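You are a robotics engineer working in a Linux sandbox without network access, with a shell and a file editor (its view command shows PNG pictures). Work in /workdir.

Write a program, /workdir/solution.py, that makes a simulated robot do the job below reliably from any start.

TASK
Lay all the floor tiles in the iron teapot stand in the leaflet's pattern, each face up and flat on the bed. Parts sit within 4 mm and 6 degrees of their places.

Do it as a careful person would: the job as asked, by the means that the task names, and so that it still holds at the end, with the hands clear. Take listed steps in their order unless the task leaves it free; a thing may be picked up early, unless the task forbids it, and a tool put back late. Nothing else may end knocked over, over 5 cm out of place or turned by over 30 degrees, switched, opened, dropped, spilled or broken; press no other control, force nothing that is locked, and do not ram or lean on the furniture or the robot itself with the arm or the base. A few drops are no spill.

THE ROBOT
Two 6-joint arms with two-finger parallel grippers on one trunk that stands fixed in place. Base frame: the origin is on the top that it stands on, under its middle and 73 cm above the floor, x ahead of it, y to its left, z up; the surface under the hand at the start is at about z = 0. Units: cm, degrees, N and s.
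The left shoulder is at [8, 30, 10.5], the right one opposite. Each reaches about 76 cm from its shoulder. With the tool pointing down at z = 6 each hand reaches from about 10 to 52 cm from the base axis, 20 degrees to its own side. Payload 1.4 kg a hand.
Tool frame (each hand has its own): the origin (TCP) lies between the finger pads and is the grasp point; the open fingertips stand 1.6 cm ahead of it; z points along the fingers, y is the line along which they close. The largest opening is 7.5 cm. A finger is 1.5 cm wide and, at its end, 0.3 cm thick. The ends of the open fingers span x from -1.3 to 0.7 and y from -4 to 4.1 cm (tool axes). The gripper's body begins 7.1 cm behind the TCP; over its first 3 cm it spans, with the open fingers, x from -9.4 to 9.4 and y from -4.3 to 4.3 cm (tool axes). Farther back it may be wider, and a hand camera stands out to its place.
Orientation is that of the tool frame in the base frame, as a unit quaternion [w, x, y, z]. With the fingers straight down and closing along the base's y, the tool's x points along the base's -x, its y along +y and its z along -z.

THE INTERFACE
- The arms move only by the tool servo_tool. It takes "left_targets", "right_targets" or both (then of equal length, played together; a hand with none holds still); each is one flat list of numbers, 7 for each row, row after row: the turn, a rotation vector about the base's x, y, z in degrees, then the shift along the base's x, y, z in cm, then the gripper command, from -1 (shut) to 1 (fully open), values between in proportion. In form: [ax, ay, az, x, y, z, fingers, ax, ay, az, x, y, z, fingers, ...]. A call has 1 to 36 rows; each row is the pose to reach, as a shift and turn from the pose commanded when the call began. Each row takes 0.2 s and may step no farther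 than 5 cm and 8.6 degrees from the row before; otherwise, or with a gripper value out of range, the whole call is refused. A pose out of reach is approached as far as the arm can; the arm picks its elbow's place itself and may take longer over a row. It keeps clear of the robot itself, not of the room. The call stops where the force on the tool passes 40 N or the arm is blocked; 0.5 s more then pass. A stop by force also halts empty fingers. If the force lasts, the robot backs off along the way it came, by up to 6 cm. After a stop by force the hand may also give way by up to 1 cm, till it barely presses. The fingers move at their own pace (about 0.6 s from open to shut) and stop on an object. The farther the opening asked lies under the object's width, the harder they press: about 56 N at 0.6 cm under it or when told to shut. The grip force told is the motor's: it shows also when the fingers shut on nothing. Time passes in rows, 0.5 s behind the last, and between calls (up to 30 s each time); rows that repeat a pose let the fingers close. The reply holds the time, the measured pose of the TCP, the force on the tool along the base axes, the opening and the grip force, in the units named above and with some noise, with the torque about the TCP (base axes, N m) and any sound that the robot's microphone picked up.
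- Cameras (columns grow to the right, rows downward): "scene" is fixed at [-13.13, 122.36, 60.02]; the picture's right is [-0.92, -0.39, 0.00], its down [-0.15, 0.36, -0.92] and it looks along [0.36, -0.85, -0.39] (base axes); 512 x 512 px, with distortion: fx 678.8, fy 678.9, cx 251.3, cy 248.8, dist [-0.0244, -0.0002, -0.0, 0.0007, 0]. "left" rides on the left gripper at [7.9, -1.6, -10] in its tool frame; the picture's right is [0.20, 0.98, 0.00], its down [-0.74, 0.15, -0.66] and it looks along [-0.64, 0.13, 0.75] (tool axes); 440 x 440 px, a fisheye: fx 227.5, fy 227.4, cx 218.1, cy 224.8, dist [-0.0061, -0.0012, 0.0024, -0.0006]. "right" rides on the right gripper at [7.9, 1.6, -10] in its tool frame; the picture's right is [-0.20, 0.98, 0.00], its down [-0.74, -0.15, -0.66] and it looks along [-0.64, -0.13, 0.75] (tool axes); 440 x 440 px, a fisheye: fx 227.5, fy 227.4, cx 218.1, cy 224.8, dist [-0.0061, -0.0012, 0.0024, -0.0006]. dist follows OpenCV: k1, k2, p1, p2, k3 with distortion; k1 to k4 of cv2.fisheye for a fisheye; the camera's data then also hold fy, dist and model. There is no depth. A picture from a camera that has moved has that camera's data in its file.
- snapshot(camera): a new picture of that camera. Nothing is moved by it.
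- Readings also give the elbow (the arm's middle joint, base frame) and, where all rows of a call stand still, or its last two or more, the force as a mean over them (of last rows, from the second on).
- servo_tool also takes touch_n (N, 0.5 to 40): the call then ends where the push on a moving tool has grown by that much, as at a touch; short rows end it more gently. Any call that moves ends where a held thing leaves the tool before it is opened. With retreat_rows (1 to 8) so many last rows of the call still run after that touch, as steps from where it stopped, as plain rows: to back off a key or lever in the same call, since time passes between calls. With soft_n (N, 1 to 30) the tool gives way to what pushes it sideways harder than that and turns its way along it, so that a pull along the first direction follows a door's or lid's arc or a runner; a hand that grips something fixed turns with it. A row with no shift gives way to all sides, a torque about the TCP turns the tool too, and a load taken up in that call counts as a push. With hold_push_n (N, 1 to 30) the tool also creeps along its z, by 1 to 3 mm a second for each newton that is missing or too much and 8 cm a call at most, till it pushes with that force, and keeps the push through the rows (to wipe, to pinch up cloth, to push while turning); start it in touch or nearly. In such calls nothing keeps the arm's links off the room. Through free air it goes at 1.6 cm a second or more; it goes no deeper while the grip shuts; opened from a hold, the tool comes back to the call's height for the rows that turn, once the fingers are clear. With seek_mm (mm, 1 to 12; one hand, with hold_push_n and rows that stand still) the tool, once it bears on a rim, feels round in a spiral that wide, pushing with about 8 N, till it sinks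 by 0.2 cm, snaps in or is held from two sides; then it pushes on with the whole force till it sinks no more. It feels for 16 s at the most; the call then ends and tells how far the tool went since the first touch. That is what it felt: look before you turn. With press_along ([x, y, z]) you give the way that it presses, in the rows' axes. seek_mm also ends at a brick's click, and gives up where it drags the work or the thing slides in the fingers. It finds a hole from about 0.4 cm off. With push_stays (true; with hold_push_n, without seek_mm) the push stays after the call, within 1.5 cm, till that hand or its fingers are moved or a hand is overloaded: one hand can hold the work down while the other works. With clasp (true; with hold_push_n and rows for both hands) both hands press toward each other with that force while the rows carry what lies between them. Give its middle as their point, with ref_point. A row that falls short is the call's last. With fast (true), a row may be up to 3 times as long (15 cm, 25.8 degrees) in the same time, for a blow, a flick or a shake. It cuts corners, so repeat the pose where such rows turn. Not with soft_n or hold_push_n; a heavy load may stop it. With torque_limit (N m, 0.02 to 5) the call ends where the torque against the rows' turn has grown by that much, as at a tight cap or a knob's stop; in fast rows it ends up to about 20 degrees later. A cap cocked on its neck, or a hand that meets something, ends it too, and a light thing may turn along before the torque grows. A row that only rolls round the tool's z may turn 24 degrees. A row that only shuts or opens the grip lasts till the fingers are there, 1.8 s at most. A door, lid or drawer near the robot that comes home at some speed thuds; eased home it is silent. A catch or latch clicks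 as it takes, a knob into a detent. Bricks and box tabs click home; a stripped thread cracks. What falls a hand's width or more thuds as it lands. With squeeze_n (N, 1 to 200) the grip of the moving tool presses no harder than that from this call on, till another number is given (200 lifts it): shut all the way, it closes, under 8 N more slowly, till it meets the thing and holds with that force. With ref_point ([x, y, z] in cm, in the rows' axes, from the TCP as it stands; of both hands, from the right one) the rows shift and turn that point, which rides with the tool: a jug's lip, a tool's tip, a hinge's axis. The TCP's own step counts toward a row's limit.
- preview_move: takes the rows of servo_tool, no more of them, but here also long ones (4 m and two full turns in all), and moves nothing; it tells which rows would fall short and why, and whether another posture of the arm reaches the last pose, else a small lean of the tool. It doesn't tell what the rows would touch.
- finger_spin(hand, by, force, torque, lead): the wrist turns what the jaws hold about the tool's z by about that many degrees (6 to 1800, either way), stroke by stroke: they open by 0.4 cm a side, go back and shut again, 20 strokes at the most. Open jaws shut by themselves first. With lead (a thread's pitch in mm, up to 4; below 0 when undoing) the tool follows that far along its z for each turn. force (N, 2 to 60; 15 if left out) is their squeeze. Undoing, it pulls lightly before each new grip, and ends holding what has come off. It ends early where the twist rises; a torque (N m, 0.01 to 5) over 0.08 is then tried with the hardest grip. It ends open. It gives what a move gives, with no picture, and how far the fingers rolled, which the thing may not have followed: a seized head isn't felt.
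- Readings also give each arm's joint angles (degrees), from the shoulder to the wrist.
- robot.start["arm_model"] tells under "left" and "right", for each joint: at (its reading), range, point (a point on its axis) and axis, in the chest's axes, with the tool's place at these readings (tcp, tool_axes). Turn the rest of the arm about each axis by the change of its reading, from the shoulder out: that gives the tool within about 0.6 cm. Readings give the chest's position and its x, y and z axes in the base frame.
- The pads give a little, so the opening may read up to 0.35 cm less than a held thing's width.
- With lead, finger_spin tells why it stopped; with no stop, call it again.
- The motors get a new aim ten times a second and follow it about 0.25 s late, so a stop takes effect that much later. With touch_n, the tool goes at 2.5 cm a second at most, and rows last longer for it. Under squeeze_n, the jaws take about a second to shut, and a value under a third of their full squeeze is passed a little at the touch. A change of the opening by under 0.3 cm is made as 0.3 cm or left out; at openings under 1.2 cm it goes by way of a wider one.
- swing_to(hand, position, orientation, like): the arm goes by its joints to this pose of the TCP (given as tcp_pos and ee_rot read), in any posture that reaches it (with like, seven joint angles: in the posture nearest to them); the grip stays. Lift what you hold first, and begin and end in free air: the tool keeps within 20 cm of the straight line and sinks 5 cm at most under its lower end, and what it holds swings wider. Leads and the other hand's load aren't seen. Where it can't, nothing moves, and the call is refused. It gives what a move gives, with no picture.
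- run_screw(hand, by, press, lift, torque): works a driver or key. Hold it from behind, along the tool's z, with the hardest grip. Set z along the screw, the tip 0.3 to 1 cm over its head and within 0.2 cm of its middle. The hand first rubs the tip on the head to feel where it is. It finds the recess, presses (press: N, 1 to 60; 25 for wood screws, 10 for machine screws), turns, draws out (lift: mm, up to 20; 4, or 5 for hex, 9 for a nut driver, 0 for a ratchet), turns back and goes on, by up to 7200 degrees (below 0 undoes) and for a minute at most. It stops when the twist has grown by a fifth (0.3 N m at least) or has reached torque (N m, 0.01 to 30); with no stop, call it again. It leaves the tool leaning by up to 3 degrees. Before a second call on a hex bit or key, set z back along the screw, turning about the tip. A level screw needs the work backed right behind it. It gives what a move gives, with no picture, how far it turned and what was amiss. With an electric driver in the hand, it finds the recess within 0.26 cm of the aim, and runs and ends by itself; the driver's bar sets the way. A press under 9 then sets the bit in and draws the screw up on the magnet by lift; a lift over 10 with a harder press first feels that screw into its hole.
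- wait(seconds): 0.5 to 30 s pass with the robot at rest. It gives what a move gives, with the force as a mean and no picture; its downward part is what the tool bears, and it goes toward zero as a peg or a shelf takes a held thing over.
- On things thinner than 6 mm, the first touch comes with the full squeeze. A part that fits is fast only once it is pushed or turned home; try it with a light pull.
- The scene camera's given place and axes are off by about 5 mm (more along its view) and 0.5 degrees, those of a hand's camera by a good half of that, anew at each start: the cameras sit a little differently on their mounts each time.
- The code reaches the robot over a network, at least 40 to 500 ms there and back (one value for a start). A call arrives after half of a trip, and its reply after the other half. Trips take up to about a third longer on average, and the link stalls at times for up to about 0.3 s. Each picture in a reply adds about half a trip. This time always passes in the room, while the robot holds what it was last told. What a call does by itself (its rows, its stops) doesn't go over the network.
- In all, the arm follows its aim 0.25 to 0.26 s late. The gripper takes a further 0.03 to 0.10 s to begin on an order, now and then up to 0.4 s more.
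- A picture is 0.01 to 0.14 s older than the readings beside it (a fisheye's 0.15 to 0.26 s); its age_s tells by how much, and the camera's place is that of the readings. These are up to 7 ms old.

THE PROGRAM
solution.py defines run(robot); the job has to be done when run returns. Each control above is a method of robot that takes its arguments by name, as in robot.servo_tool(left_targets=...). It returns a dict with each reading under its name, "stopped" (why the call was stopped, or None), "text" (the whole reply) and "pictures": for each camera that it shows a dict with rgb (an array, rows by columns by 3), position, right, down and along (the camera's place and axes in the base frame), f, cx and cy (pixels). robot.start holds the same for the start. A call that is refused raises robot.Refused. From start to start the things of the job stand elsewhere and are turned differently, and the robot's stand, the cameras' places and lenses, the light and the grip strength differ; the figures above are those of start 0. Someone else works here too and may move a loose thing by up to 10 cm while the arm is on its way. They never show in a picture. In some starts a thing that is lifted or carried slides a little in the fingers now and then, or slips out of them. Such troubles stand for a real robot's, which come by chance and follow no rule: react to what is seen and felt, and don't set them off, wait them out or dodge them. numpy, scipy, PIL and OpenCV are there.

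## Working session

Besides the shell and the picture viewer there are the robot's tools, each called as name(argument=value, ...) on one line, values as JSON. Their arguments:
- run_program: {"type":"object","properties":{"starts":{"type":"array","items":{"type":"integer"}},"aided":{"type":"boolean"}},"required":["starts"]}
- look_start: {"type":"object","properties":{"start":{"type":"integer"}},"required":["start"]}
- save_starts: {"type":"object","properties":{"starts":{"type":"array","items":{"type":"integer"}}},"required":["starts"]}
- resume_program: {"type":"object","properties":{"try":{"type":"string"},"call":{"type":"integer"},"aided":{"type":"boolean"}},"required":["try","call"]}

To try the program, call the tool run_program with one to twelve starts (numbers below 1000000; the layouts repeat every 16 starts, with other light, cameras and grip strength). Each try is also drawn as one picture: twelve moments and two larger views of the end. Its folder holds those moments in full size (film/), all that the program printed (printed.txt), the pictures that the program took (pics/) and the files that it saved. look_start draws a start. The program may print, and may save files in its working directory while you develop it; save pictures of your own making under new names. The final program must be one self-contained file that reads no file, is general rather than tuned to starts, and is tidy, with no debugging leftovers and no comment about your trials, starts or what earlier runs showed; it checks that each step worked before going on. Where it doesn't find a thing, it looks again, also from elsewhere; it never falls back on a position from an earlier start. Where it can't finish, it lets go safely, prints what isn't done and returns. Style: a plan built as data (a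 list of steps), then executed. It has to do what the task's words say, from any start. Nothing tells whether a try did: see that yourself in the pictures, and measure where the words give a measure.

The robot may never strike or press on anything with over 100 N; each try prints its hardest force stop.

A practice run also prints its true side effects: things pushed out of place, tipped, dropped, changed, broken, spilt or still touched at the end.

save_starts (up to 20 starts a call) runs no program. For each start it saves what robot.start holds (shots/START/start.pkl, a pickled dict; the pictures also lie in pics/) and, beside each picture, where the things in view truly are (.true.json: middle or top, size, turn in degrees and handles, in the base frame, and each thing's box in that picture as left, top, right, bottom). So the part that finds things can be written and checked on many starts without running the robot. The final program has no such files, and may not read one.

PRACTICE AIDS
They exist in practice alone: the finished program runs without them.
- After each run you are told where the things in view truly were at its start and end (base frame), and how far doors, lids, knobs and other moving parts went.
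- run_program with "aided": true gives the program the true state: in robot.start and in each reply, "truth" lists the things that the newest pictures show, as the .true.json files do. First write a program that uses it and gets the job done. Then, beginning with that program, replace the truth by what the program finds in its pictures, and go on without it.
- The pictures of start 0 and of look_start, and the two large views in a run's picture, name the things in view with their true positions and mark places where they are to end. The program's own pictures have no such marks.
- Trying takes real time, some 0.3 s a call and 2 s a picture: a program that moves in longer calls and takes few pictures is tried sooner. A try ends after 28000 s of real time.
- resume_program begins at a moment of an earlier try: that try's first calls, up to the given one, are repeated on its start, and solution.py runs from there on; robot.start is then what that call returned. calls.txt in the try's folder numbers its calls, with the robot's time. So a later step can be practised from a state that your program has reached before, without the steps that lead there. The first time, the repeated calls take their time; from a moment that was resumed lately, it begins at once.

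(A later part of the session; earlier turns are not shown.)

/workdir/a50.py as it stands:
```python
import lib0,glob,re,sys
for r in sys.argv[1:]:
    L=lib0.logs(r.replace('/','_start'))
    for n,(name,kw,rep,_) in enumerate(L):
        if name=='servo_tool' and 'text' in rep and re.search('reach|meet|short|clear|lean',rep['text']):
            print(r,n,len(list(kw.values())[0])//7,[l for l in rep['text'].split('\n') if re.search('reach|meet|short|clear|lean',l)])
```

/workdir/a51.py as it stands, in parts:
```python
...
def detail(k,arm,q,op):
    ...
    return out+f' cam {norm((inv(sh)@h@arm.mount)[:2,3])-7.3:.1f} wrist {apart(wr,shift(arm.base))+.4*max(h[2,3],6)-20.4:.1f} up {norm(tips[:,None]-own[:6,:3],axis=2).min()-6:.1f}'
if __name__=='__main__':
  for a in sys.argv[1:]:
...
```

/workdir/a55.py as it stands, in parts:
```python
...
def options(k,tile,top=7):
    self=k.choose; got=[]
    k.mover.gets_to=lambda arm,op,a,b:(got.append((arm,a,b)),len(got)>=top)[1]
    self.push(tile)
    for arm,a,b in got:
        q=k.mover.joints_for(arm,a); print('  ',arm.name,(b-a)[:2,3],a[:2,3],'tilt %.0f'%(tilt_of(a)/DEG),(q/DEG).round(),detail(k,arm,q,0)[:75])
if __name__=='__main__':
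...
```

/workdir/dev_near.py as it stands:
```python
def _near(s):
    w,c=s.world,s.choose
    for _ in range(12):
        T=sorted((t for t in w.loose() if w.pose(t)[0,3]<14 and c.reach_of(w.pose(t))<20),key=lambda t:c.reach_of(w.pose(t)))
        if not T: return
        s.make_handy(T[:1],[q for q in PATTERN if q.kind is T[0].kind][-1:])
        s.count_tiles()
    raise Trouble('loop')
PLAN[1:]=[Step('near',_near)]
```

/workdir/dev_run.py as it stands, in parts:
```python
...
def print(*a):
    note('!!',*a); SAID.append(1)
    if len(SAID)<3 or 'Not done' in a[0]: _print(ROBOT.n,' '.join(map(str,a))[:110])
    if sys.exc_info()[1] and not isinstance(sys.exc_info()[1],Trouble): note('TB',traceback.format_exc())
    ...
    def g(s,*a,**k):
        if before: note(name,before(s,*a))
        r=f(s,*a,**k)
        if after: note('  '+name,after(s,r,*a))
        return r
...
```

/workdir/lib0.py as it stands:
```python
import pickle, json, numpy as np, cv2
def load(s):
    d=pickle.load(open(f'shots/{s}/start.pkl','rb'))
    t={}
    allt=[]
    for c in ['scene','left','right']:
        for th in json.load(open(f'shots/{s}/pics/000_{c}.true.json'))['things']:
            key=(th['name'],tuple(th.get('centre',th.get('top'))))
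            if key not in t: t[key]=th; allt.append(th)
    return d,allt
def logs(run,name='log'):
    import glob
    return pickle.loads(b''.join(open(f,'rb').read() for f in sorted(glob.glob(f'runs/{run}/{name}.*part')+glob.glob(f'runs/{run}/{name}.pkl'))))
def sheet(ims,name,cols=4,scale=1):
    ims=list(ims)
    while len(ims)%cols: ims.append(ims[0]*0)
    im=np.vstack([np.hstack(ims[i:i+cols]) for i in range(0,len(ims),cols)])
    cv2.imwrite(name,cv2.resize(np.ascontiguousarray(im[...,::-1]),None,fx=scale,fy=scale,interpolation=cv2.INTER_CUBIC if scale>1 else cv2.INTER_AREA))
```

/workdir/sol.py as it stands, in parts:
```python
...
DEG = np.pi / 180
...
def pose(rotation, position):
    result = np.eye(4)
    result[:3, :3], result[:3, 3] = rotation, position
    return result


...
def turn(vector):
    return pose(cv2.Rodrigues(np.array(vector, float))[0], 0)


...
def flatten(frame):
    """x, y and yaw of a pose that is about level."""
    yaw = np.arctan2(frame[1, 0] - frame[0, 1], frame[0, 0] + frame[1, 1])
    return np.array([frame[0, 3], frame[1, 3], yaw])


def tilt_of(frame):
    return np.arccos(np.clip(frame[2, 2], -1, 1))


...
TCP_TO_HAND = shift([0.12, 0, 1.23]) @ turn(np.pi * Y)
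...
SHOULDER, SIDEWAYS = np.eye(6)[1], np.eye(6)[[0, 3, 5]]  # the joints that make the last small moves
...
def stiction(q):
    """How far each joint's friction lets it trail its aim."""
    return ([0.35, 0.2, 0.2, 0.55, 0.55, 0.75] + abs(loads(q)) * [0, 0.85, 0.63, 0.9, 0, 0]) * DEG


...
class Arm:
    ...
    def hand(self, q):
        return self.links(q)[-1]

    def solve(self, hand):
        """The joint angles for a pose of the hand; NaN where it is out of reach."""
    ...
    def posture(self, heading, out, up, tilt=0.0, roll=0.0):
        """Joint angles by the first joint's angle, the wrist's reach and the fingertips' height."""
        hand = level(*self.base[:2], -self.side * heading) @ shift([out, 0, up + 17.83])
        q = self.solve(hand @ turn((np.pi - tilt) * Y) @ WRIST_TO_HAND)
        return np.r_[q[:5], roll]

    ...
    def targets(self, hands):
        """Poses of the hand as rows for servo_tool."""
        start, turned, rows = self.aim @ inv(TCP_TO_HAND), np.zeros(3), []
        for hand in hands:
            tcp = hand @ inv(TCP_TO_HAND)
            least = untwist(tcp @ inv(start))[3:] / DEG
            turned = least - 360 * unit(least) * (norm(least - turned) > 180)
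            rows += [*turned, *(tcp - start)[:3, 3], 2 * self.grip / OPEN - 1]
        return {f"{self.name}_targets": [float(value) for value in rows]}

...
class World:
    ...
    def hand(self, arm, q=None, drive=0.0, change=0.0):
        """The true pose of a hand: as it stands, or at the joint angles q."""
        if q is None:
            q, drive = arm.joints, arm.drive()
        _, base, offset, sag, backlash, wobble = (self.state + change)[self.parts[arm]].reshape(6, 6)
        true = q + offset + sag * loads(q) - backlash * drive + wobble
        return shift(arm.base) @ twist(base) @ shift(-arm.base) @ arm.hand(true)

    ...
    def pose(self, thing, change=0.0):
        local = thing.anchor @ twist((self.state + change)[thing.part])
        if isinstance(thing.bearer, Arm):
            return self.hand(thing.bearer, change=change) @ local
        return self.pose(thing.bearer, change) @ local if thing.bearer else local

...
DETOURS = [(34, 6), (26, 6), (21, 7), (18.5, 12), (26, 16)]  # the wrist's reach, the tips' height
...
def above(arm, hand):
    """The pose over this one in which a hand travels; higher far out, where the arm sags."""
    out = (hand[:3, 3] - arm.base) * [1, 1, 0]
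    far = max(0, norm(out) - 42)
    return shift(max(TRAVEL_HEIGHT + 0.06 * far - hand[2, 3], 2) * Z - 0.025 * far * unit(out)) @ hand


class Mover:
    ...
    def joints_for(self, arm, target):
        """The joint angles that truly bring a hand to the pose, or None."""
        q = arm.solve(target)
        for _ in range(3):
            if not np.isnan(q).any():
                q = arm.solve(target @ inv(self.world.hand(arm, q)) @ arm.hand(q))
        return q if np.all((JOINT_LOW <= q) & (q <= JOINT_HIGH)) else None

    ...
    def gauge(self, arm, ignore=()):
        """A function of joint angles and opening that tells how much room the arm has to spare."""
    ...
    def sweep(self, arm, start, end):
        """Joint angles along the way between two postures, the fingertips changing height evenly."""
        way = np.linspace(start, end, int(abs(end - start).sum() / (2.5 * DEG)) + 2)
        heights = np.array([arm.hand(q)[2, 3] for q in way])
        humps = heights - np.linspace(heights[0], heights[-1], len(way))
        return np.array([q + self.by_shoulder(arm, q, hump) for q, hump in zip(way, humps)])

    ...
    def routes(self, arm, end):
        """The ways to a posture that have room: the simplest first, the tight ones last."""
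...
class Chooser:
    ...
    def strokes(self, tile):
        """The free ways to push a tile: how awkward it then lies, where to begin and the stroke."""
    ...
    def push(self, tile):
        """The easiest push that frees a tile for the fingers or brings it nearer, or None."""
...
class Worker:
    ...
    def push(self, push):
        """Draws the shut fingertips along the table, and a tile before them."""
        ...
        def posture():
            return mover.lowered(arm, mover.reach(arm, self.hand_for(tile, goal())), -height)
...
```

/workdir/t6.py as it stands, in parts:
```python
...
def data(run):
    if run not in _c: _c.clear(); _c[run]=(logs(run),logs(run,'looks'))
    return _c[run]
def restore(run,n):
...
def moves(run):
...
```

run_program(starts=[156,140,92,60,210,194])

```text
start 156: the program ran to its end; ended at 6218 s after 1503 calls; force stops 0; side effects: none; picture: runs/036_start156/film.png
truly, at the start (base frame, cm): iron teapot stand middle [33.4, -6.0, 1.1], turned -91.0 degrees; long border tile middle [44.3, -4.6, 0.6], turned -92.0 degrees; long border tile middle [21.5, -12.9, 0.6], turned -87.0 degrees; short border tile middle [31.9, 18.8, 0.6], turned -1.0 degrees; short border tile middle [40.5, -31.2, 0.6], turned -114.0 degrees; small triangle tile middle [14.9, 3.3, 0.6], turned 104.0 degrees; small triangle tile middle [23.0, 37.5, 0.6], turned 3.0 degrees; small triangle tile middle [8.4, -0.6, 0.6], turned 46.0 degrees; large triangle tile middle [51.5, 26.5, 0.6], turned 137.0 degrees; large triangle tile middle [0.0, 20.6, 0.6], turned 116.0 degrees; large triangle tile middle [36.1, -47.3, 0.6], turned -168.0 degrees; large triangle tile middle [32.2, -36.0, 0.6], turned 92.0 degrees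; flower tile middle [51.7, 13.5, 0.6], turned 146.0 degrees; flower tile middle [20.9, -30.8, 0.6], turned 111.0 degrees; flower tile middle [36.3, 35.1, 0.6], turned 49.0 degrees; tile leaflet middle [58.1, -13.3, 13.3], turned -88.0 degrees
truly, at the end (base frame, cm): iron teapot stand middle [33.4, -6.0, 1.1], turned -91.0 degrees; long border tile middle [44.3, -4.6, 0.6], turned -92.0 degrees; long border tile middle [21.5, -12.9, 0.6], turned -87.0 degrees; short border tile middle [31.9, 18.8, 0.6], turned -1.0 degrees; short border tile middle [40.5, -31.2, 0.6], turned -114.0 degrees; small triangle tile middle [14.9, 3.3, 0.6], turned 104.0 degrees; small triangle tile middle [23.0, 37.5, 0.6], turned 3.0 degrees; small triangle tile middle [16.0, -16.8, 0.6], turned -100.0 degrees; small triangle tile middle [8.4, -0.6, 0.6], turned 46.0 degrees; large triangle tile middle [51.5, 26.5, 0.6], turned 137.0 degrees; large triangle tile middle [-6.9, 33.1, 0.6], turned 173.0 degrees; large triangle tile middle [36.1, -47.3, 0.6], turned -168.0 degrees; large triangle tile middle [32.2, -36.0, 0.6], turned 92.0 degrees; flower tile middle [51.7, 13.5, 0.6], turned 146.0 degrees; flower tile middle [20.9, -30.8, 0.6], turned 111.0 degrees; flower tile middle [36.3, 35.1, 0.6], turned 49.0 degrees
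182 near: the left arm stopped: it fell short
215 near: the right arm stopped: it fell short
1500 Not done: near
1503 Not done: take the hands away
real 16435 cpu 12201

start 140: the program ran to its end; ended at 2278 s after 467 calls; force stops 0; side effects: none; picture: runs/036_start140/film.png
truly, at the start (base frame, cm): iron teapot stand middle [33.4, -6.0, 1.1], turned -91.0 degrees; long border tile middle [44.3, -4.6, 0.6], turned -92.0 degrees; long border tile middle [21.5, -12.9, 0.6], turned -87.0 degrees; short border tile middle [31.9, 18.8, 0.6], turned -1.0 degrees; short border tile middle [40.5, -31.2, 0.6], turned -114.0 degrees; small triangle tile middle [14.9, 3.3, 0.6], turned 104.0 degrees; small triangle tile middle [23.0, 37.5, 0.6], turned 3.0 degrees; small triangle tile middle [16.0, -16.8, 0.6], turned -100.0 degrees; small triangle tile middle [8.4, -0.6, 0.6], turned 46.0 degrees; large triangle tile middle [51.5, 26.5, 0.6], turned 137.0 degrees; large triangle tile middle [0.0, 20.6, 0.6], turned 116.0 degrees; large triangle tile middle [36.1, -47.3, 0.6], turned -168.0 degrees; large triangle tile middle [32.2, -36.0, 0.6], turned 92.0 degrees; flower tile middle [51.7, 13.5, 0.6], turned 146.0 degrees; flower tile middle [20.9, -30.8, 0.6], turned 111.0 degrees; flower tile middle [36.3, 35.1, 0.6], turned 49.0 degrees
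truly, at the end (base frame, cm): iron teapot stand middle [33.4, -6.0, 1.1], turned -91.0 degrees; long border tile middle [44.3, -4.6, 0.6], turned -92.0 degrees; long border tile middle [21.5, -12.9, 0.6], turned -87.0 degrees; short border tile middle [31.9, 18.8, 0.6], turned -1.0 degrees; short border tile middle [40.5, -31.2, 0.6], turned -114.0 degrees; small triangle tile middle [14.9, 3.3, 0.6], turned 104.0 degrees; small triangle tile middle [23.0, 37.5, 0.6], turned 3.0 degrees; small triangle tile middle [16.0, -16.8, 0.6], turned -100.0 degrees; small triangle tile middle [8.4, -0.6, 0.6], turned 46.0 degrees; large triangle tile middle [0.8, 20.2, 0.6], turned 113.0 degrees; large triangle tile middle [36.1, -47.3, 0.6], turned -168.0 degrees; large triangle tile middle [32.2, -36.0, 0.6], turned 92.0 degrees; flower tile middle [51.7, 13.5, 0.6], turned 146.0 degrees; flower tile middle [20.9, -30.8, 0.6], turned 111.0 degrees; flower tile middle [36.3, 35.1, 0.6], turned 49.0 degrees
312 near: loop
325 near: no hand can get at a large triangle
465 Not done: near
real 5873 cpu 3530

start 92: the program ran to its end; ended at 871 s after 221 calls; force stops 0; side effects: none; picture: runs/036_start92/film.png
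truly, at the start (base frame, cm): iron teapot stand middle [33.4, -6.0, 1.1], turned -91.0 degrees; long border tile middle [44.3, -4.6, 0.6], turned -92.0 degrees; long border tile middle [21.5, -12.9, 0.6], turned -87.0 degrees; short border tile middle [31.9, 18.8, 0.6], turned -1.0 degrees; short border tile middle [40.5, -31.2, 0.6], turned -114.0 degrees; small triangle tile middle [14.9, 3.3, 0.6], turned 104.0 degrees; small triangle tile middle [23.0, 37.5, 0.6], turned 3.0 degrees; small triangle tile middle [16.0, -16.8, 0.6], turned -100.0 degrees; small triangle tile middle [8.4, -0.6, 0.6], turned 46.0 degrees; large triangle tile middle [51.5, 26.5, 0.6], turned 137.0 degrees; large triangle tile middle [0.0, 20.6, 0.6], turned 116.0 degrees; large triangle tile middle [36.1, -47.3, 0.6], turned -168.0 degrees; large triangle tile middle [32.2, -36.0, 0.6], turned 92.0 degrees; flower tile middle [51.7, 13.5, 0.6], turned 146.0 degrees; flower tile middle [20.9, -30.8, 0.6], turned 111.0 degrees; flower tile middle [36.3, 35.1, 0.6], turned 49.0 degrees
truly, at the end (base frame, cm): iron teapot stand middle [33.4, -6.0, 1.1], turned -91.0 degrees; long border tile middle [44.3, -4.6, 0.6], turned -92.0 degrees; long border tile middle [21.5, -12.9, 0.6], turned -87.0 degrees; short border tile middle [31.9, 18.8, 0.6], turned -1.0 degrees; short border tile middle [40.5, -31.2, 0.6], turned -114.0 degrees; small triangle tile middle [14.9, 3.3, 0.6], turned 104.0 degrees; small triangle tile middle [23.0, 37.5, 0.6], turned 3.0 degrees; small triangle tile middle [16.0, -16.8, 0.6], turned -100.0 degrees; small triangle tile middle [8.4, -0.6, 0.6], turned 46.0 degrees; large triangle tile middle [51.5, 26.5, 0.6], turned 137.0 degrees; large triangle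 tile middle [0.0, 20.3, 0.6], turned 106.0 degrees; large triangle tile middle [36.1, -47.3, 0.6], turned -168.0 degrees; large triangle tile middle [32.2, -36.0, 0.6], turned 92.0 degrees; flower tile middle [51.7, 13.5, 0.6], turned 146.0 degrees; flower tile middle [20.9, -30.8, 0.6], turned 111.0 degrees; flower tile middle [36.3, 35.1, 0.6], turned 49.0 degrees
157 near: no hand can get at a large triangle
170 near: no hand can get at a large triangle
218 Not done: near
221 Not done: take the hands away
real 3002 cpu 1344

start 60: the program ran to its end; ended at 538 s after 148 calls; force stops 0; side effects: none; picture: runs/036_start60/film.png
truly, at the start (base frame, cm): iron teapot stand middle [33.4, -6.0, 1.1], turned -91.0 degrees; long border tile middle [44.3, -4.6, 0.6], turned -92.0 degrees; long border tile middle [21.5, -12.9, 0.6], turned -87.0 degrees; short border tile middle [31.9, 18.8, 0.6], turned -1.0 degrees; short border tile middle [40.5, -31.2, 0.6], turned -114.0 degrees; small triangle tile middle [23.0, 37.5, 0.6], turned 3.0 degrees; small triangle tile middle [16.0, -16.8, 0.6], turned -100.0 degrees; small triangle tile middle [8.4, -0.6, 0.6], turned 46.0 degrees; large triangle tile middle [51.5, 26.5, 0.6], turned 137.0 degrees; large triangle tile middle [36.1, -47.3, 0.6], turned -168.0 degrees; large triangle tile middle [32.2, -36.0, 0.6], turned 92.0 degrees; flower tile middle [51.7, 13.5, 0.6], turned 146.0 degrees; flower tile middle [20.9, -30.8, 0.6], turned 111.0 degrees; flower tile middle [36.3, 35.1, 0.6], turned 49.0 degrees; tile leaflet middle [58.1, -13.3, 13.3], turned -88.0 degrees
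truly, at the end (base frame, cm): iron teapot stand middle [33.4, -6.0, 1.1], turned -91.0 degrees; long border tile middle [44.3, -4.6, 0.6], turned -92.0 degrees; long border tile middle [21.5, -12.9, 0.6], turned -87.0 degrees; short border tile middle [31.9, 18.8, 0.6], turned -1.0 degrees; short border tile middle [40.5, -31.2, 0.6], turned -114.0 degrees; small triangle tile middle [14.9, 3.3, 0.6], turned 104.0 degrees; small triangle tile middle [23.0, 37.5, 0.6], turned 3.0 degrees; small triangle tile middle [16.0, -16.8, 0.6], turned -100.0 degrees; small triangle tile middle [8.4, -0.6, 0.6], turned 46.0 degrees; large triangle tile middle [51.5, 26.5, 0.6], turned 137.0 degrees; large triangle tile middle [20.0, 11.1, 0.6], turned 139.0 degrees; large triangle tile middle [36.1, -47.3, 0.6], turned -168.0 degrees; large triangle tile middle [32.2, -36.0, 0.6], turned 92.0 degrees; flower tile middle [51.7, 13.5, 0.6], turned 146.0 degrees; flower tile middle [20.9, -30.8, 0.6], turned 111.0 degrees; flower tile middle [36.3, 35.1, 0.6], turned 49.0 degrees
real 1926 cpu 707

start 210: the program ran to its end; ended at 342 s after 124 calls; force stops 0; side effects: none; picture: runs/036_start210/film.png
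truly, at the start (base frame, cm): iron teapot stand middle [42.0, 17.2, 1.1], turned -134.0 degrees; long border tile middle [55.2, 15.5, 0.6], turned -135.0 degrees; long border tile middle [32.0, 22.4, 0.6], turned 44.0 degrees; short border tile middle [44.2, 40.3, 0.6], turned -42.0 degrees; short border tile middle [28.7, -21.6, 0.6], turned -156.0 degrees; small triangle tile middle [59.3, 37.5, 0.6], turned 122.0 degrees; small triangle tile middle [79.0, 23.8, 0.6], turned 122.0 degrees; small triangle tile middle [18.0, -21.3, 0.6], turned 29.0 degrees; small triangle tile middle [17.2, 1.6, 0.6], turned -150.0 degrees; large triangle tile middle [49.4, 60.0, 0.6], turned 17.0 degrees; large triangle tile middle [34.0, 47.0, 0.6], turned 15.0 degrees; large triangle tile middle [18.3, 25.6, 0.6], turned 147.0 degrees; large triangle tile middle [0.1, 15.1, 0.6], turned 72.0 degrees; flower tile middle [77.4, 42.2, 0.6], turned 115.0 degrees; flower tile middle [22.6, -5.1, 0.6], turned -62.0 degrees; flower tile middle [70.2, 35.7, 0.6], turned 119.0 degrees
truly, at the end (base frame, cm): iron teapot stand middle [42.0, 17.2, 1.1], turned -134.0 degrees; long border tile middle [55.2, 15.5, 0.6], turned -135.0 degrees; long border tile middle [32.0, 22.4, 0.6], turned 44.0 degrees; short border tile middle [44.2, 40.3, 0.6], turned -42.0 degrees; short border tile middle [28.7, -21.6, 0.6], turned -156.0 degrees; small triangle tile middle [59.3, 37.5, 0.6], turned 122.0 degrees; small triangle tile middle [79.0, 23.8, 0.6], turned 122.0 degrees; small triangle tile middle [18.0, -21.3, 0.6], turned 29.0 degrees; small triangle tile middle [17.2, 1.6, 0.6], turned -150.0 degrees; large triangle tile middle [49.4, 60.0, 0.6], turned 17.0 degrees; large triangle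 tile middle [34.0, 47.0, 0.6], turned 15.0 degrees; large triangle tile middle [18.3, 25.6, 0.6], turned 147.0 degrees; large triangle tile middle [20.8, 10.4, 0.6], turned -143.0 degrees; flower tile middle [77.4, 42.2, 0.6], turned 115.0 degrees; flower tile middle [22.6, -5.1, 0.6], turned -62.0 degrees; flower tile middle [70.2, 35.7, 0.6], turned 119.0 degrees
real 1021 cpu 272

start 194: the program ran to its end; ended at 327 s after 119 calls; force stops 0; side effects: none; picture: runs/036_start194/film.png
truly, at the start (base frame, cm): iron teapot stand middle [42.0, 17.2, 1.1], turned -134.0 degrees; long border tile middle [55.2, 15.5, 0.6], turned -135.0 degrees; long border tile middle [32.0, 22.4, 0.6], turned 44.0 degrees; short border tile middle [44.2, 40.3, 0.6], turned -42.0 degrees; short border tile middle [28.7, -21.6, 0.6], turned -156.0 degrees; small triangle tile middle [59.3, 37.5, 0.6], turned 122.0 degrees; small triangle tile middle [79.0, 23.8, 0.6], turned 122.0 degrees; small triangle tile middle [18.0, -21.3, 0.6], turned 29.0 degrees; large triangle tile middle [49.4, 60.0, 0.6], turned 17.0 degrees; large triangle tile middle [34.0, 47.0, 0.6], turned 15.0 degrees; large triangle tile middle [18.3, 25.6, 0.6], turned 147.0 degrees; large triangle tile middle [0.1, 15.1, 0.6], turned 72.0 degrees; flower tile middle [77.4, 42.2, 0.6], turned 115.0 degrees; flower tile middle [22.6, -5.1, 0.6], turned -62.0 degrees; flower tile middle [70.2, 35.7, 0.6], turned 119.0 degrees; tile leaflet middle [63.9, -0.7, 13.3], turned -131.0 degrees
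truly, at the end (base frame, cm): iron teapot stand middle [42.0, 17.2, 1.1], turned -134.0 degrees; long border tile middle [55.2, 15.5, 0.6], turned -135.0 degrees; long border tile middle [32.0, 22.4, 0.6], turned 44.0 degrees; short border tile middle [44.2, 40.3, 0.6], turned -42.0 degrees; short border tile middle [28.7, -21.6, 0.6], turned -156.0 degrees; small triangle tile middle [59.3, 37.5, 0.6], turned 122.0 degrees; small triangle tile middle [79.0, 23.8, 0.6], turned 122.0 degrees; small triangle tile middle [18.0, -21.3, 0.6], turned 29.0 degrees; small triangle tile middle [17.2, 1.6, 0.6], turned -150.0 degrees; large triangle tile middle [18.3, 25.6, 0.6], turned 147.0 degrees; large triangle tile middle [20.7, 10.2, 0.6], turned -146.0 degrees; flower tile middle [77.4, 42.2, 0.6], turned 115.0 degrees; flower tile middle [22.6, -5.1, 0.6], turned -62.0 degrees; flower tile middle [70.2, 35.7, 0.6], turned 119.0 degrees
real 1043 cpu 284
```

```bash
cd /workdir; cat dev_log.py; for s in 60 92 140 156; do echo == $s; grep -vE "learn|sink|unload" runs/036_start$s/trace.txt | cut -c1-140 | head -32; done
```

```text
import pickle, time, copy
class Logged:
    def __init__(s,r): s.r=r; s.start=r.start; s.Refused=r.Refused; s.log=[('start',{},r.start,None)]; s.n=0; s.t0=time.time()
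    def __getattr__(s,name):
        def f(**kw):
            s.n+=1
            if s.n>2600: raise SystemExit('too long')
            try: rep=getattr(s.r,name)(**kw)
            except s.Refused as e: s.log.append((name,kw,{'text':'REFUSED '+str(e)},None)); raise
            s.log.append((name,kw,rep,None)); s.last=rep; return rep
        return f
    def save(s):
        for name,x in (('log',s.log),('looks',LOOKS)):
            b=pickle.dumps(x)
            for i in range(0,len(b),30000000): open(f'{name}.{i//30000000:02d}.part','wb').write(b[i:i+30000000])
LOOKS={}
_look=World.look
def _logged_look(w,arm):
    ref=lambda b: b.name if isinstance(b,Arm) else w.things.index(b) if b in w.things else None
    LOOKS[w.robot.n+1]=dict(state=w.state.copy(),spread=w.spread.copy(),leaflet=w.leaflet,arm=arm.name,last=[w.last_joints[a] for a in w.arms],
        arms=[(a.joints,a.aim,a.opening,a.grip) for a in w.arms],things=[(t.kind.name,t.part,ref(t.bearer),t.anchor,t.trust,t.nearest) for t in w.things])
    return _look(w,arm)
World.look=_logged_look
== 60
  48 confirm long border [45.   -4.19 88.22]
  51   confirm long border [44.99 -4.2  88.2 ]
  59 push large triangle [  0.3   20.52 116.1 ] left tilt 20 [-1.77  1.77  0.  ]
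  82 push large triangle [ -0.07  20.71 116.31] left tilt 20 [-1.77  1.77  0.  ]
 102 push large triangle [ -0.28  20.93 116.27] right tilt 52 [ 1.91 -4.62  0.  ]
 122 take large triangle [  1.18  17.24 109.46] left 180 -12
 133   take [ 0.1  -0.02 -0.01 -0.05 -0.37 -0.2 ] open 3.34
 133 set_aside [ 20.67  11.29 139.46]
 146   let_go 
== 92
  54 push large triangle [  0.29  20.53 116.13] left tilt 20 [-1.77  1.77  0.  ]
  77 push large triangle [  0.08  20.61 115.91] left tilt 20 [-1.77  1.77  0.  ]
 100 push large triangle [ -0.06  20.69 114.16] left tilt 20 [-1.77  1.77  0.  ]
 123 push large triangle [ -0.14  20.73 113.11] right tilt 20 [-0.96  2.31  0.  ]
 139 push large triangle [ -0.23  21.81 126.4 ] right tilt 35 [ 1.91 -4.62  0.  ]
 153 confirm large triangle [  1.32  20.28 113.25]
 157   confirm large triangle [  1.26  20.25 113.26]
 157 !! near: no hand can get at a large triangle
 164   find_stand stand [34.07 -5.69 89.87]
 166 confirm large triangle [  1.26  20.25 113.26]
 170   confirm large triangle [  1.23  20.17 113.27]
 170 !! near: no hand can get at a large triangle
 175   find_stand stand [34.06 -5.68 89.88]
 181 confirm large triangle [  1.23  20.17 113.27]
 184   confirm large triangle [  1.2   20.15 113.27]
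 184 !! near: no hand can get at a large triangle
 189   find_stand stand [34.06 -5.69 89.88]
 195 push large triangle [  1.2   20.15 113.27] right tilt 20 [-2.31  0.96  0.  ]
 206 !! near: the right arm stopped: it fell short
 207 !! near: the right arm stopped: it fell short
 208 !! near: the right arm stopped: it fell short
 209 !! near: the right arm stopped: it fell short
 210 !! near: the right arm stopped: it fell short
 211 !! near: the right arm stopped: it fell short
 212 !! near: the right arm stopped: it fell short
 213 !! near: the right arm stopped: it fell short
 214 !! near: the right arm stopped: it fell short
 215 !! near: the right arm stopped: it fell short
 216 !! near: the right arm stopped: it fell short
 217 !! near: the right arm stopped: it fell short
 218 !! near: the right arm stopped: it fell short
 218 !! Not done: near
== 140
  54 push large triangle [  0.3   20.55 116.21] left tilt 20 [-1.77  1.77  0.  ]
  77 push large triangle [  0.07  20.59 114.76] left tilt 20 [-1.77  1.77  0.  ]
 100 push large triangle [  0.04  20.58 114.3 ] left tilt 20 [-1.77  1.77  0.  ]
 123 push large triangle [  0.05  20.64 114.11] left tilt 20 [-1.77  1.77  0.  ]
 146 push large triangle [  0.03  20.66 114.23] left tilt 20 [-1.77  1.77  0.  ]
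 169 push large triangle [  0.01  20.72 114.1 ] left tilt 20 [-1.77  1.77  0.  ]
 192 push large triangle [  0.05  20.72 114.1 ] left tilt 20 [-1.77  1.77  0.  ]
 214 push large triangle [  0.06  20.73 114.04] left tilt 20 [-1.77  1.77  0.  ]
 237 push large triangle [  0.02  20.74 113.9 ] left tilt 20 [-1.77  1.77  0.  ]
 260 push large triangle [ -0.02  20.76 113.78] left tilt 20 [-1.77  1.77  0.  ]
 283 push large triangle [ -0.08  20.8  113.38] right tilt 20 [-0.96  2.31  0.  ]
 299 push large triangle [ -0.19  21.92 125.23] right tilt 35 [ 1.91 -4.62  0.  ]
 312 !! near: loop
 319   find_stand stand [33.96 -5.75 89.69]
 321 confirm large triangle [  1.36  20.33 113.14]
 325   confirm large triangle [  1.26  20.29 113.2 ]
 325 !! near: no hand can get at a large triangle
 330   find_stand stand [33.97 -5.76 89.68]
 332 confirm large triangle [  1.25  20.28 113.2 ]
 335   confirm large triangle [  1.24  20.27 113.19]
 335 !! near: no hand can get at a large triangle
 340   find_stand stand [33.97 -5.76 89.67]
 342 confirm large triangle [  1.24  20.27 113.19]
 345   confirm large triangle [  1.24  20.27 113.18]
 345 !! near: no hand can get at a large triangle
 350   find_stand stand [33.97 -5.76 89.67]
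 352 confirm large triangle [  1.24  20.27 113.18]
 355   confirm large triangle [  1.24  20.27 113.16]
 355 !! near: no hand can get at a large triangle
 360   find_stand stand [33.97 -5.76 89.67]
 362 confirm large triangle [  1.24  20.26 113.16]
 365   confirm large triangle [  1.24  20.26 113.15]
== 156
  54 push large triangle [  0.27  20.56 116.15] left tilt 20 [-1.77  1.77  0.  ]
  77 push large triangle [  0.12  20.57 115.89] left tilt 20 [-1.77  1.77  0.  ]
  96 push large triangle [ -0.    20.65 114.96] left tilt 20 [-1.77  1.77  0.  ]
 119 push large triangle [  0.    20.65 114.89] left tilt 20 [-1.77  1.77  0.  ]
 142 push large triangle [  0.    20.7  114.51] left tilt 20 [-1.77  1.77  0.  ]
 166 push large triangle [  0.    20.7  114.48] left tilt 20 [-1.77  1.77  0.  ]
 182 !! near: the left arm stopped: it fell short
 194   find_stand stand [34.02 -5.69 89.76]
 201 push large triangle [  0.04  20.75 114.38] right tilt 20 [-1.77  1.77  0.  ]
 215 !! near: the right arm stopped: it fell short
 225   find_stand stand [34.02 -5.69 89.76]
 231 push large triangle [  0.03  20.76 114.35] right tilt 20 [-1.77  1.77  0.  ]
 251 push large triangle [ -0.19  20.79 114.19] left tilt 20 [-1.77  1.77  0.  ]
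 268 push large triangle [ -0.18  21.04 113.97] right tilt 52 [ 1.91 -4.62  0.  ]
 274 !! near: the right hand can't come down to a large triangle
 281   find_stand stand [34.02 -5.7  89.76]
 287 push large triangle [ -0.17  21.03 114.01] left tilt 20 [-0.96  2.31  0.  ]
 304 push large triangle [ -0.31  21.9  128.02] right tilt 45 [-1.77  1.77  0.  ]
 311 !! near: the right arm stopped: it fell short
 321   find_stand stand [34.02 -5.69 89.76]
 327 push large triangle [ -0.32  21.9  128.01] left tilt 20 [-1.77  1.77  0.  ]
 344 push large triangle [ -1.63  23.34 128.81] right tilt 35 [-0.96  2.31  0.  ]
 359 push large triangle [ -1.97  24.87 141.37] right tilt 35 [-1.77  1.77  0.  ]
 363 !! near: the right hand can't come down to a large triangle
 371   find_stand stand [34.02 -5.7  89.77]
 376 push large triangle [ -1.9   24.82 141.3 ] left tilt 35 [-0.96  2.31  0.  ]
 398 push large triangle [ -2.39  26.32 155.56] left tilt 35 [0.  2.5 0. ]
 414 push large triangle [ -2.72  27.85 154.58] left tilt 35 [0.96 2.31 0.  ]
 430 push large triangle [ -2.1   29.42 151.76] left tilt 35 [0.  2.5 0. ]
 444 push large triangle [ -2.23  31.02 142.7 ] left tilt 35 [-0.  -2.5  0. ]
 460 push large triangle [ -2.48  29.98 152.23] left tilt 35 [0.96 2.31 0.  ]
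 474 push large triangle [ -2.38  31.15 146.2 ] left tilt 35 [ 0.96 -2.31  0.  ]
```

```bash
cd /workdir && sed -i "s/if s.n>2600: raise SystemExit('too long')/if s.n>2600 or time.time()-s.t0>CAP: raise SystemExit('too long')/; 1a CAP=6500" dev_log.py && echo "CAP=1500" >> dev_near.py && cat > a57.py <<'E'
from a51 import *
def options(k,tile,top=7):
    m=k.mover; got=[]
    m.gets_to=lambda arm,op,a,b:(got.append((arm,a,b)),len(got)>=top)[1]
    t0=time.time(); k.choose.push(tile); print('plan',time.time()-t0)
    for arm,a,b in got:
        arm.joints=arm.parked; arm.aim=arm.hand(arm.parked); arm.grip=arm.opening=0
        q=m.joints_for(arm,a); end=m.joints_for(arm,above(arm,a)); g=m.gauge(arm); t0=time.time()
        print('  ',arm.name,(b-a)[:2,3],a[:2,3],'tilt %.0f'%(tilt_of(a)/DEG),(q/DEG).round(),'end room %.1f'%g(end+stiction(end)*SHOULDER,0),len(list(m.routes(arm,end))),'%.1fs'%(time.time()-t0))
        if top<5:
          for stops in [[], *([arm.posture(x[0], out, up, roll=x[5]) for x in (arm.parked, end)] for out, up in DETOURS)]:
            stops=[arm.parked,*stops,end]; way=np.vstack([m.sweep(arm,x,y) for x,y in zip(stops,stops[1:])]); R=[g(x+stiction(x)*SHOULDER,0) for x in way]; i=int(np.argmin(R))
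            print('       %d/%d %.1f'%(i,len(R),R[i]),(way[i]/DEG).round(),detail(k,arm,way[i],0)[:70])
if __name__=='__main__':
    run,n,top=sys.argv[1].replace('/','_start'),int(sys.argv[2]),int(sys.argv[3])
    k,w,v=restore(run,min(m for m in data(run)[1] if m>=n)); t=min(w.tiles,key=lambda t:w.pose(t)[0,3]); print(flatten(w.pose(t)))
    print([(round(float(c),1),tip.round(1).tolist(),s[:2].round(1).tolist()) for c,tip,s in sorted(k.choose.strokes(t),key=itemgetter(0))][:9])
    options(k,t,top)
E
timeout 500 python3 a57.py 036/140 54 3
```

```text
[ 0.3  20.55  2.03]
[(29.4, [-0.7, 24.5], [1.9, -4.6]), (30.1, [0.8, 25.7], [-0.0, -5.0]), (30.2, [-0.3, 25.6], [1.9, -4.6]), (30.2, [-1.1, 23.4], [1.9, -4.6]), (30.9, [1.6, 24.1], [-0.0, -5.0]), (30.9, [0.0, 26.7], [-0.0, -5.0]), (32.8, [1.9, 23.5], [-1.0, -2.3]), (33.3, [2.4, 22.4], [-1.8, -1.8]), (33.6, [2.4, 22.5], [-1.0, -2.3])]
plan 74.27385807037354
   right [ 1.91 -4.62] [-0.74 24.49] tilt 45 [ 97.  30. 106.   1.  76. -97.] end room 2.0 0 1.4s
       156/163 -1.8 [ 91.  22. 103.  14.  76. -93.]  trunk 0.2 tip-[ 6. 23.  1.] other 2.7 L2-[ 3. 25. 28.] cam 33.8 wrist
       134/169 -6.1 [ 96.  16.  99.  66.  90. -97.]  trunk -2.9 L4-[-3.  0. 15.] other 7.6 L2-[ 3. 25. 28.] cam 23.9 wrist
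       137/166 -7.7 [ 96.   6. 112.  45.  85. -97.]  trunk -3.4 L4-[-2.  0. 13.] other 9.9 L2-[ 3. 24. 31.] cam 25.3 wrist
       129/170 -7.1 [ 96.  -5. 120.  53.  86. -97.]  trunk -3.2 L5-[-4.  0. 17.] other 14.4 L2-[ 2. 23. 35.] cam 20.9 wris
       136/166 -6.5 [ 96.   2. 111.  46.  83. -97.]  trunk -3.2 L4-[-4.  0. 17.] other 9.4 L2-[ 2. 23. 35.] cam 25.8 wrist
       141/175 -4.5 [ 96.   5.  98.  62.  85. -97.]  trunk -2.1 L4-[-4.  0. 20.] other 7.5 L2-[ 2. 23. 35.] cam 25.0 wrist
   right [ 1.91 -4.62] [-1.07 23.38] tilt 20 [102.  44.  68.  49.  89. -80.] end room 0.5 0 1.3s
       149/158 -9.9 [ 93.  39.  63.  60.  89. -76.]  trunk 0.6 tip-[ 6. 23.  1.] other -4.8 L2-[ 3. 25. 28.] cam 23.2 wris
       129/160 -6.0 [102.  16.  99.  66.  90. -80.]  trunk -3.4 L4-[-3.  0. 15.] other 8.8 L2-[ 3. 24. 31.] cam 20.5 wrist
       124/161 -9.1 [102.   7. 108.  63.  90. -80.]  trunk -4.3 L3-[-3.  0. 15.] other 11.7 L2-[ 3. 24. 31.] cam 18.9 wris
       120/164 -8.4 [102.  -0. 114.  66.  90. -80.]  trunk -3.8 L5-[-3.  0. 15.] other 14.6 L2-[ 3. 24. 31.] cam 16.6 wris
       125/160 -8.1 [102.  11.  95.  72.  90. -80.]  trunk -3.5 L4-[-4.  0. 17.] other 8.3 L2-[ 2. 23. 35.] cam 19.8 wrist
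       130/164 -8.5 [102.  10.  87.  80.  90. -80.]  trunk -4.1 L4-[-5.  0. 22.] other 7.6 L2-[ 2. 23. 35.] cam 19.0 wrist
   right [ 1.91 -4.62] [-1.13 23.35] tilt 35 [ 98.  31.  97.  19.  78. -98.] end room 0.9 0 1.4s
       154/161 -1.5 [ 92.  24.  93.  31.  79. -95.]  trunk 0.3 tip-[ 6. 23.  1.] other 0.6 L2-[ 3. 25. 28.] cam 32.1 wrist
       135/164 -6.7 [ 98.  16.  99.  66.  90. -98.]  trunk -3.5 L4-[-3.  0. 15.] other 7.9 L2-[ 3. 25. 28.] cam 24.1 wrist
       126/164 -8.1 [ 98.   1. 116.  61.  89. -98.]  trunk -4.4 L5-[-3.  0. 15.] other 13.8 L2-[ 3. 24. 31.] cam 20.9 wris
       140/168 -7.5 [ 98.   6. 110.  50.  85. -98.]  trunk -4.1 L4-[-3.  0. 15.] other 9.8 L2-[ 3. 24. 31.] cam 25.2 wrist
       125/164 -7.3 [ 98.  -4. 110.  64.  86. -98.]  trunk -3.7 L5-[-4.  0. 20.] other 12.7 L2-[ 2. 23. 35.] cam 21.6 wris
       140/168 -5.6 [ 98.   7.  94.  67.  86. -98.]  trunk -2.6 L4-[-4.  0. 20.] other 7.0 L2-[ 2. 23. 35.] cam 24.7 wrist
```

```bash
cd /workdir && sed -n 1,105p src/10_geometry.py; cat > p5.py <<'E'
from a57 import *
import cProfile,pstats
k,w,v=restore('036_start140',min(m for m in data('036_start140')[1] if m>=54)); t=min(w.tiles,key=lambda t:w.pose(t)[0,3])
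k.mover.gets_to=lambda *a:True
cProfile.run('k.choose.push(t)','/tmp/p'); pstats.Stats('/tmp/p').sort_stats('cumtime').print_stats(22)
E
timeout 550 python3 p5.py | cut -c1-130 | tail -28
```

```text
"""Lays the fifteen floor tiles in the iron teapot stand, in the leaflet's pattern and order.

The hands first look over the table. Every picture is matched with models of the tiles and the
stand, and one Kalman filter keeps both their places and the errors of the arms. Tiles out of
reach are fetched. Each tile is then pinched by its upper edge, measured in the fingers, lowered
into its place and checked there. After any trouble the hands are freed, whatever has been moved
or has fallen is found and picked up again, and the step is repeated.

Lengths are in cm, angles in radians, poses are 4 x 4 matrices.
"""
from collections import Counter
from dataclasses import dataclass, field, replace
from functools import cache
from itertools import islice, product
from operator import itemgetter

import cv2
import numpy as np
from numpy.linalg import inv, norm, solve
from scipy import ndimage
from scipy.optimize import minimize
from scipy.spatial import ConvexHull
from scipy.spatial.transform import Rotation

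# ------------------------------------------------------------------------------------ geometry

DEG = np.pi / 180
X, Y, Z = np.eye(3)


def pose(rotation, position):
    result = np.eye(4)
    result[:3, :3], result[:3, 3] = rotation, position
    return result


def shift(vector):
    return pose(np.eye(3), vector)


def turn(vector):
    return pose(cv2.Rodrigues(np.array(vector, float))[0], 0)


def twist(six):
    """The pose made of a shift and a rotation vector."""
    return shift(six[:3]) @ turn(six[3:])


def untwist(frame):
    return np.concatenate([frame[:3, 3], Rotation.from_matrix(frame[:3, :3]).as_rotvec()])


def between(start, end, pace, swing):
    """Poses that lead from one pose to another, in even steps of at most this shift and turn."""
    step = untwist(inv(start) @ end)
    count = int(max(norm(step[:3]) / pace, norm(step[3:]) / swing)) + 1
    return [start @ twist(step * (n + 1) / count) for n in range(count)]


def level(x, y, yaw, z=0.0):
    return shift([x, y, z]) @ turn(yaw * Z)


def flatten(frame):
    """x, y and yaw of a pose that is about level."""
    yaw = np.arctan2(frame[1, 0] - frame[0, 1], frame[0, 0] + frame[1, 1])
    return np.array([frame[0, 3], frame[1, 3], yaw])


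def tilt_of(frame):
    return np.arccos(np.clip(frame[2, 2], -1, 1))


def apply(frame, points):
    return points @ frame[:3, :3].T + frame[:3, 3]


def unit(vectors):
    return vectors / (norm(vectors, axis=-1, keepdims=True) + 1e-12)


def wrap(angle, period=2 * np.pi):
    return (angle + period / 2) % period - period / 2


def bearing(vector):
    return np.arctan2(vector[1], vector[0])


def apart(a, b):
    """The distance between two poses as seen from above."""
    return norm(a[:2, 3] - b[:2, 3])


def is_near(a, b, distance, degrees):
    return apart(a, b) < distance and abs(flatten(inv(a) @ b)[2]) < degrees * DEG


def slope(function, size, step=1e-4):
    """The Jacobian of a function at zero."""
    base = function(np.zeros(size))
    return np.array([function(step * e) - base for e in np.eye(size)]).T / step


   Ordered by: cumulative time
   List reduced from 194 to 22 due to restriction <22>

   ncalls  tottime  percall  cumtime  percall filename:lineno(function)
        1    0.000    0.000   89.012   89.012 {built-in method builtins.exec}
        1    0.002    0.002   89.012   89.012 <string>:1(<module>)
        1    0.291    0.291   89.010   89.010 /workdir/sol.py:1845(push)
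    34045    0.076    0.000   75.675    0.002 /workdir/sol.py:1864(<genexpr>)
    37655    0.838    0.000   44.791    0.001 /workdir/sol.py:1367(joints_for)
    27606    3.131    0.000   42.705    0.002 /workdir/sol.py:1396(room)
   321080    8.523    0.000   40.465    0.000 /workdir/sol.py:358(links)
   269386    0.210    0.000   33.850    0.000 /workdir/sol.py:369(hand)
   160540    1.884    0.000   28.836    0.000 /workdir/sol.py:841(hand)
  2265584    2.585    0.000   27.889    0.000 /workdir/sol.py:41(turn)
    25857    0.632    0.000   17.040    0.001 /workdir/sol.py:1375(balls)
  4427886    5.777    0.000   16.119    0.000 /workdir/sol.py:31(pose)
  2265584   13.941    0.000   13.941    0.000 {Rodrigues}
  2162302    1.372    0.000   10.661    0.000 /workdir/sol.py:37(shift)
   146501    3.413    0.000    8.531    0.000 /workdir/sol.py:372(solve)
    84438    0.171    0.000    7.711    0.000 {built-in method builtins.min}
   180999    0.748    0.000    7.552    0.000 /workdir/sol.py:1340(chain)
   645925    0.787    0.000    7.537    0.000 /workdir/sol.py:1405(<genexpr>)
  1692548    6.777    0.000    6.777    0.000 {method 'reduce' of 'numpy.ufunc' objects}
   620179    2.543    0.000    5.769    0.000 /workdir/sol.py:134(outside)
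    25837    0.262    0.000    4.962    0.000 /workdir/sol.py:396(own_room)
```

```bash
cd /workdir && python3 a50.py 036/92 | cut -c1-330 | head -8; python3 a51.py 036/92:198:210 | cut -c1-200; python3 a50.py 036/156 | cut -c1-260 | head -8
```

```text
036/92 183 30 ['the right forearm leant on something, up to 7 N']
036/92 206 7 ["right hand out of reach, approached as far as the arm can: row 5 (row 5: the arm would meet the robot's body; short by 0.5 cm and 1.0 degrees)"]
036/92 207 7 ["right hand out of reach, approached as far as the arm can: row 1 (row 1: the arm would meet the robot's body; short by 1.1 cm and 1.0 degrees)"]
036/92 208 7 ["right hand out of reach, approached as far as the arm can: row 1 (row 1: the arm would meet the robot's body; short by 1.1 cm and 1.0 degrees)"]
036/92 209 7 ["right hand out of reach, approached as far as the arm can: row 1 (row 1: the arm would meet the robot's body; short by 1.1 cm and 1.0 degrees)"]
036/92 210 7 ["right hand out of reach, approached as far as the arm can: row 1 (row 1: the arm would meet the robot's body; short by 1.1 cm and 1.0 degrees)"]
036/92 211 7 ["right hand out of reach, approached as far as the arm can: row 1 (row 1: the arm would meet the robot's body; short by 1.1 cm and 1.0 degrees)"]
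036/92 212 7 ["right hand out of reach, approached as far as the arm can: row 1 (row 1: the arm would meet the robot's body; short by 1.1 cm and 1.0 degrees)"]
200 [86. 27. 93. 40. 92. 98.] [-0.1  0.7  0.8 -0.9  0.2  0.3] [ 5.1  18.62  2.64]  trunk -0.3 tip-[ 6. 23.  1.] other 3.0 L2-[ 4. 27. 24.] cam 32.3 wrist 22.8 up 30.2
201 [86. 27. 93. 40. 92. 98.] [-0.1 -0.5 -0.2  0.1 -0.1 -0.1] [ 5.1  18.62  2.64]  trunk -0.3 tip-[ 6. 23.  1.] other 3.0 L2-[ 4. 27. 24.] cam 32.3 wrist 22.8 up 30.2
202 [86. 31. 93. 40. 92. 98.] [-0.1  1.4 -0.2  0.1 -0.2 -0.1] [ 5.15 17.96 -0.63]  trunk 0.3 tip-[ 6. 23.  1.] other 3.2 L2-[ 5. 28. 21.] cam 32.3 wrist 23.3 up 30.2
203 [86. 32. 93. 40. 92. 98.] [-0.1  2.  -0.1  0.1 -0.2 -0.1] [ 5.16 17.82 -1.2 ]  trunk 0.4 tip-[ 6. 23.  1.] other 3.2 L2-[ 5. 28. 21.] cam 32.3 wrist 23.4 up 30.2
204 [86. 30. 93. 40. 93. 98.] [-0.  -0.  -0.2  0.2  0.3  0.1] [ 5.15 18.21  0.52]  trunk -0.2 tip-[ 6. 23.  1.] other 3.2 L2-[ 4. 27. 24.] cam 32.3 wrist 23.1 up 30.1
205 [ 90.  32.  89.  42.  94. 102.] [ 0.3  1.1 -0.8  0.9  0.2  0.2] [ 2.74 19.2   0.2 ]  trunk -0.3 tip-[ 6. 23.  1.] other 1.3 L2-[ 4. 27. 24.] cam 32.7 wrist 24.3 up 30.1
206 [ 89.  28.  90.  41.  94. 102.] [ 0.1 -2.7 -0.1  0.1  0.2  0.1] [ 2.96 19.75  3.17]  trunk -0.3 tip-[ 6. 23.  1.] other 1.2 L2-[ 4. 27. 24.] cam 32.7 wrist 23.6 up 30.2
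207 [ 89.  28.  90.  41.  94. 102.] [ 0.  -2.8  0.  -0.   0.   0. ] [ 2.98 19.74  3.22]  trunk -0.3 tip-[ 6. 23.  1.] other 1.3 L2-[ 4. 27. 24.] cam 32.7 wrist 23.5 up 30.2
208 [ 89.  28.  90.  41.  94. 102.] [ 0.  -2.8  0.  -0.   0.   0. ] [ 2.98 19.74  3.22]  trunk -0.3 tip-[ 6. 23.  1.] other 1.3 L2-[ 4. 27. 24.] cam 32.7 wrist 23.5 up 30.2
209 [ 89.  28.  90.  41.  94. 102.] [ 0.  -2.8  0.  -0.   0.   0. ] [ 2.98 19.74  3.22]  trunk -0.3 tip-[ 6. 23.  1.] other 1.3 L2-[ 4. 27. 24.] cam 32.7 wrist 23.5 up 30.2
210 [ 89.  28.  90.  41.  94. 102.] [ 0.  -2.8  0.  -0.   0.   0. ] [ 2.98 19.74  3.22]  trunk -0.3 tip-[ 6. 23.  1.] other 1.3 L2-[ 4. 27. 24.] cam 32.7 wrist 23.5 up 30.2
036/156 182 6 ["left hand out of reach, approached as far as the arm can: row 3 (row 3: the arm would meet the robot's body; short by 0.3 cm and 0.0 degrees)"]
036/156 215 6 ['right hand out of reach, approached as far as the arm can: row 4 (row 4: the arm would meet the other arm; short by 0.5 cm and 0.0 degrees)']
036/156 311 28 ["right hand out of reach, approached as far as the arm can: row 4 (row 4: the arm would meet the robot's body; short by 0.4 cm and 1.0 degrees)"]
036/156 1495 33 ['right hand out of reach, approached as far as the arm can: row 1 (row 1: the arm would meet the other arm; short by 2.7 cm and 2.0 degrees)']
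```

```bash
cd /workdir && cat > a58.py <<'E'
# clearance along the rows of a call: a58.py RUN:n
from a51 import *
r,n=sys.argv[1].split(':'); n=int(n); run=r.replace('/','_start'); L,K=data(run); M=moves(run); k,w,v=restore(run,max(m for m in K if m<=n))
A=[x for x in w.arms if x.name==M[n][0].name][0]; p=max(m for m in M if m<n and M[m][0].name==A.name); o=max(m for m in M if m<n and M[m][0].name!=A.name)
print('other',M[o][2]/DEG,'from',M[p][1]/DEG,M[p][2]/DEG)
t=A.hand(M[p][1])@inv(TCP_TO_HAND); g=k.mover.gauge(A)
for row in np.reshape(L[n][1][A.name+'_targets'],(-1,7)):
    q=A.solve(pose(turn(row[:3]*DEG)[:3,:3]@t[:3,:3],t[:3,3]+row[3:6])@TCP_TO_HAND); op=(row[6]+1)*3.75
    print((q/DEG).round(),'%.1f'%g(q,op),detail(k,A,q,op)[:75])
E
python3 a58.py 036/92:183 | tail -16; python3 a50.py 036/156 036/140 036/60 036/210 036/194| grep leant | cut -c1-160
```

```text
[35. 17. 86. 68. 86. 40.] 7.7  trunk 11.1 L0-[  6. -30.   6.] other 30.8 L6-[ 3. 25. 28.] cam 17.2 wrist 
[39. 19. 84. 68. 86. 42.] 7.6  trunk 11.1 L0-[  6. -30.   6.] other 28.4 L6-[ 3. 25. 28.] cam 17.9 wrist 
[43. 20. 82. 67. 86. 44.] 7.4  trunk 11.1 L0-[  6. -30.   6.] other 25.9 L6-[ 3. 25. 28.] cam 18.5 wrist 
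[48. 21. 81. 66. 86. 45.] 7.3  trunk 11.1 L0-[  6. -30.   6.] other 23.3 L6-[ 4. 27. 24.] cam 19.1 wrist 
[52. 23. 79. 66. 86. 47.] 7.1  trunk 11.1 L0-[  6. -30.   6.] other 20.7 L6-[ 4. 27. 24.] cam 19.7 wrist 
[56. 24. 78. 65. 85. 49.] 6.9  trunk 11.1 L0-[  6. -30.   6.] other 18.1 L6-[ 4. 27. 24.] cam 20.2 wrist 
[60. 25. 76. 65. 85. 51.] 6.7  trunk 11.1 L0-[  6. -30.   6.] other 15.6 L6-[ 4. 27. 24.] cam 20.7 wrist 
[65. 27. 75. 64. 85. 52.] 6.5  trunk 10.5 L6-[0. 0. 8.] other 13.4 L6-[ 4. 27. 24.] cam 21.2 wrist 24.7 u
[69. 28. 73. 63. 85. 54.] 6.3  trunk 9.3 L6-[-3.  0. 15.] other 10.5 tip-[ 5. 28. 21.] cam 21.6 wrist 25.
[73. 29. 71. 63. 85. 56.] 6.3  trunk 7.1 tip-[ 6. 23.  1.] other 7.6 tip-[ 5. 28. 21.] cam 22.0 wrist 25.
[76. 30. 70. 62. 85. 57.] 5.2  trunk 5.7 tip-[ 6. 23.  1.] other 5.7 tip-[ 5. 28. 21.] cam 22.3 wrist 26.
[79. 31. 69. 62. 84. 59.] 3.9  trunk 4.9 tip-[ 6. 23.  1.] other 4.4 tip-[ 5. 28. 21.] cam 22.5 wrist 26.
[83. 32. 68. 62. 84. 60.] 2.3  trunk 4.7 tip-[ 6. 23.  1.] other 2.8 L2-[ 3. 25. 28.] cam 22.7 wrist 27.2
[85. 33. 67. 61. 84. 61.] 0.6  trunk 5.0 tip-[ 6. 23.  1.] other 1.1 L2-[ 3. 25. 28.] cam 22.9 wrist 27.5
[85. 33. 67. 61. 84. 61.] 0.6  trunk 5.0 tip-[ 6. 23.  1.] other 1.1 L2-[ 3. 25. 28.] cam 22.9 wrist 27.5
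[85. 33. 67. 61. 84. 61.] 0.6  trunk 5.0 tip-[ 6. 23.  1.] other 1.1 L2-[ 3. 25. 28.] cam 22.9 wrist 27.5
```

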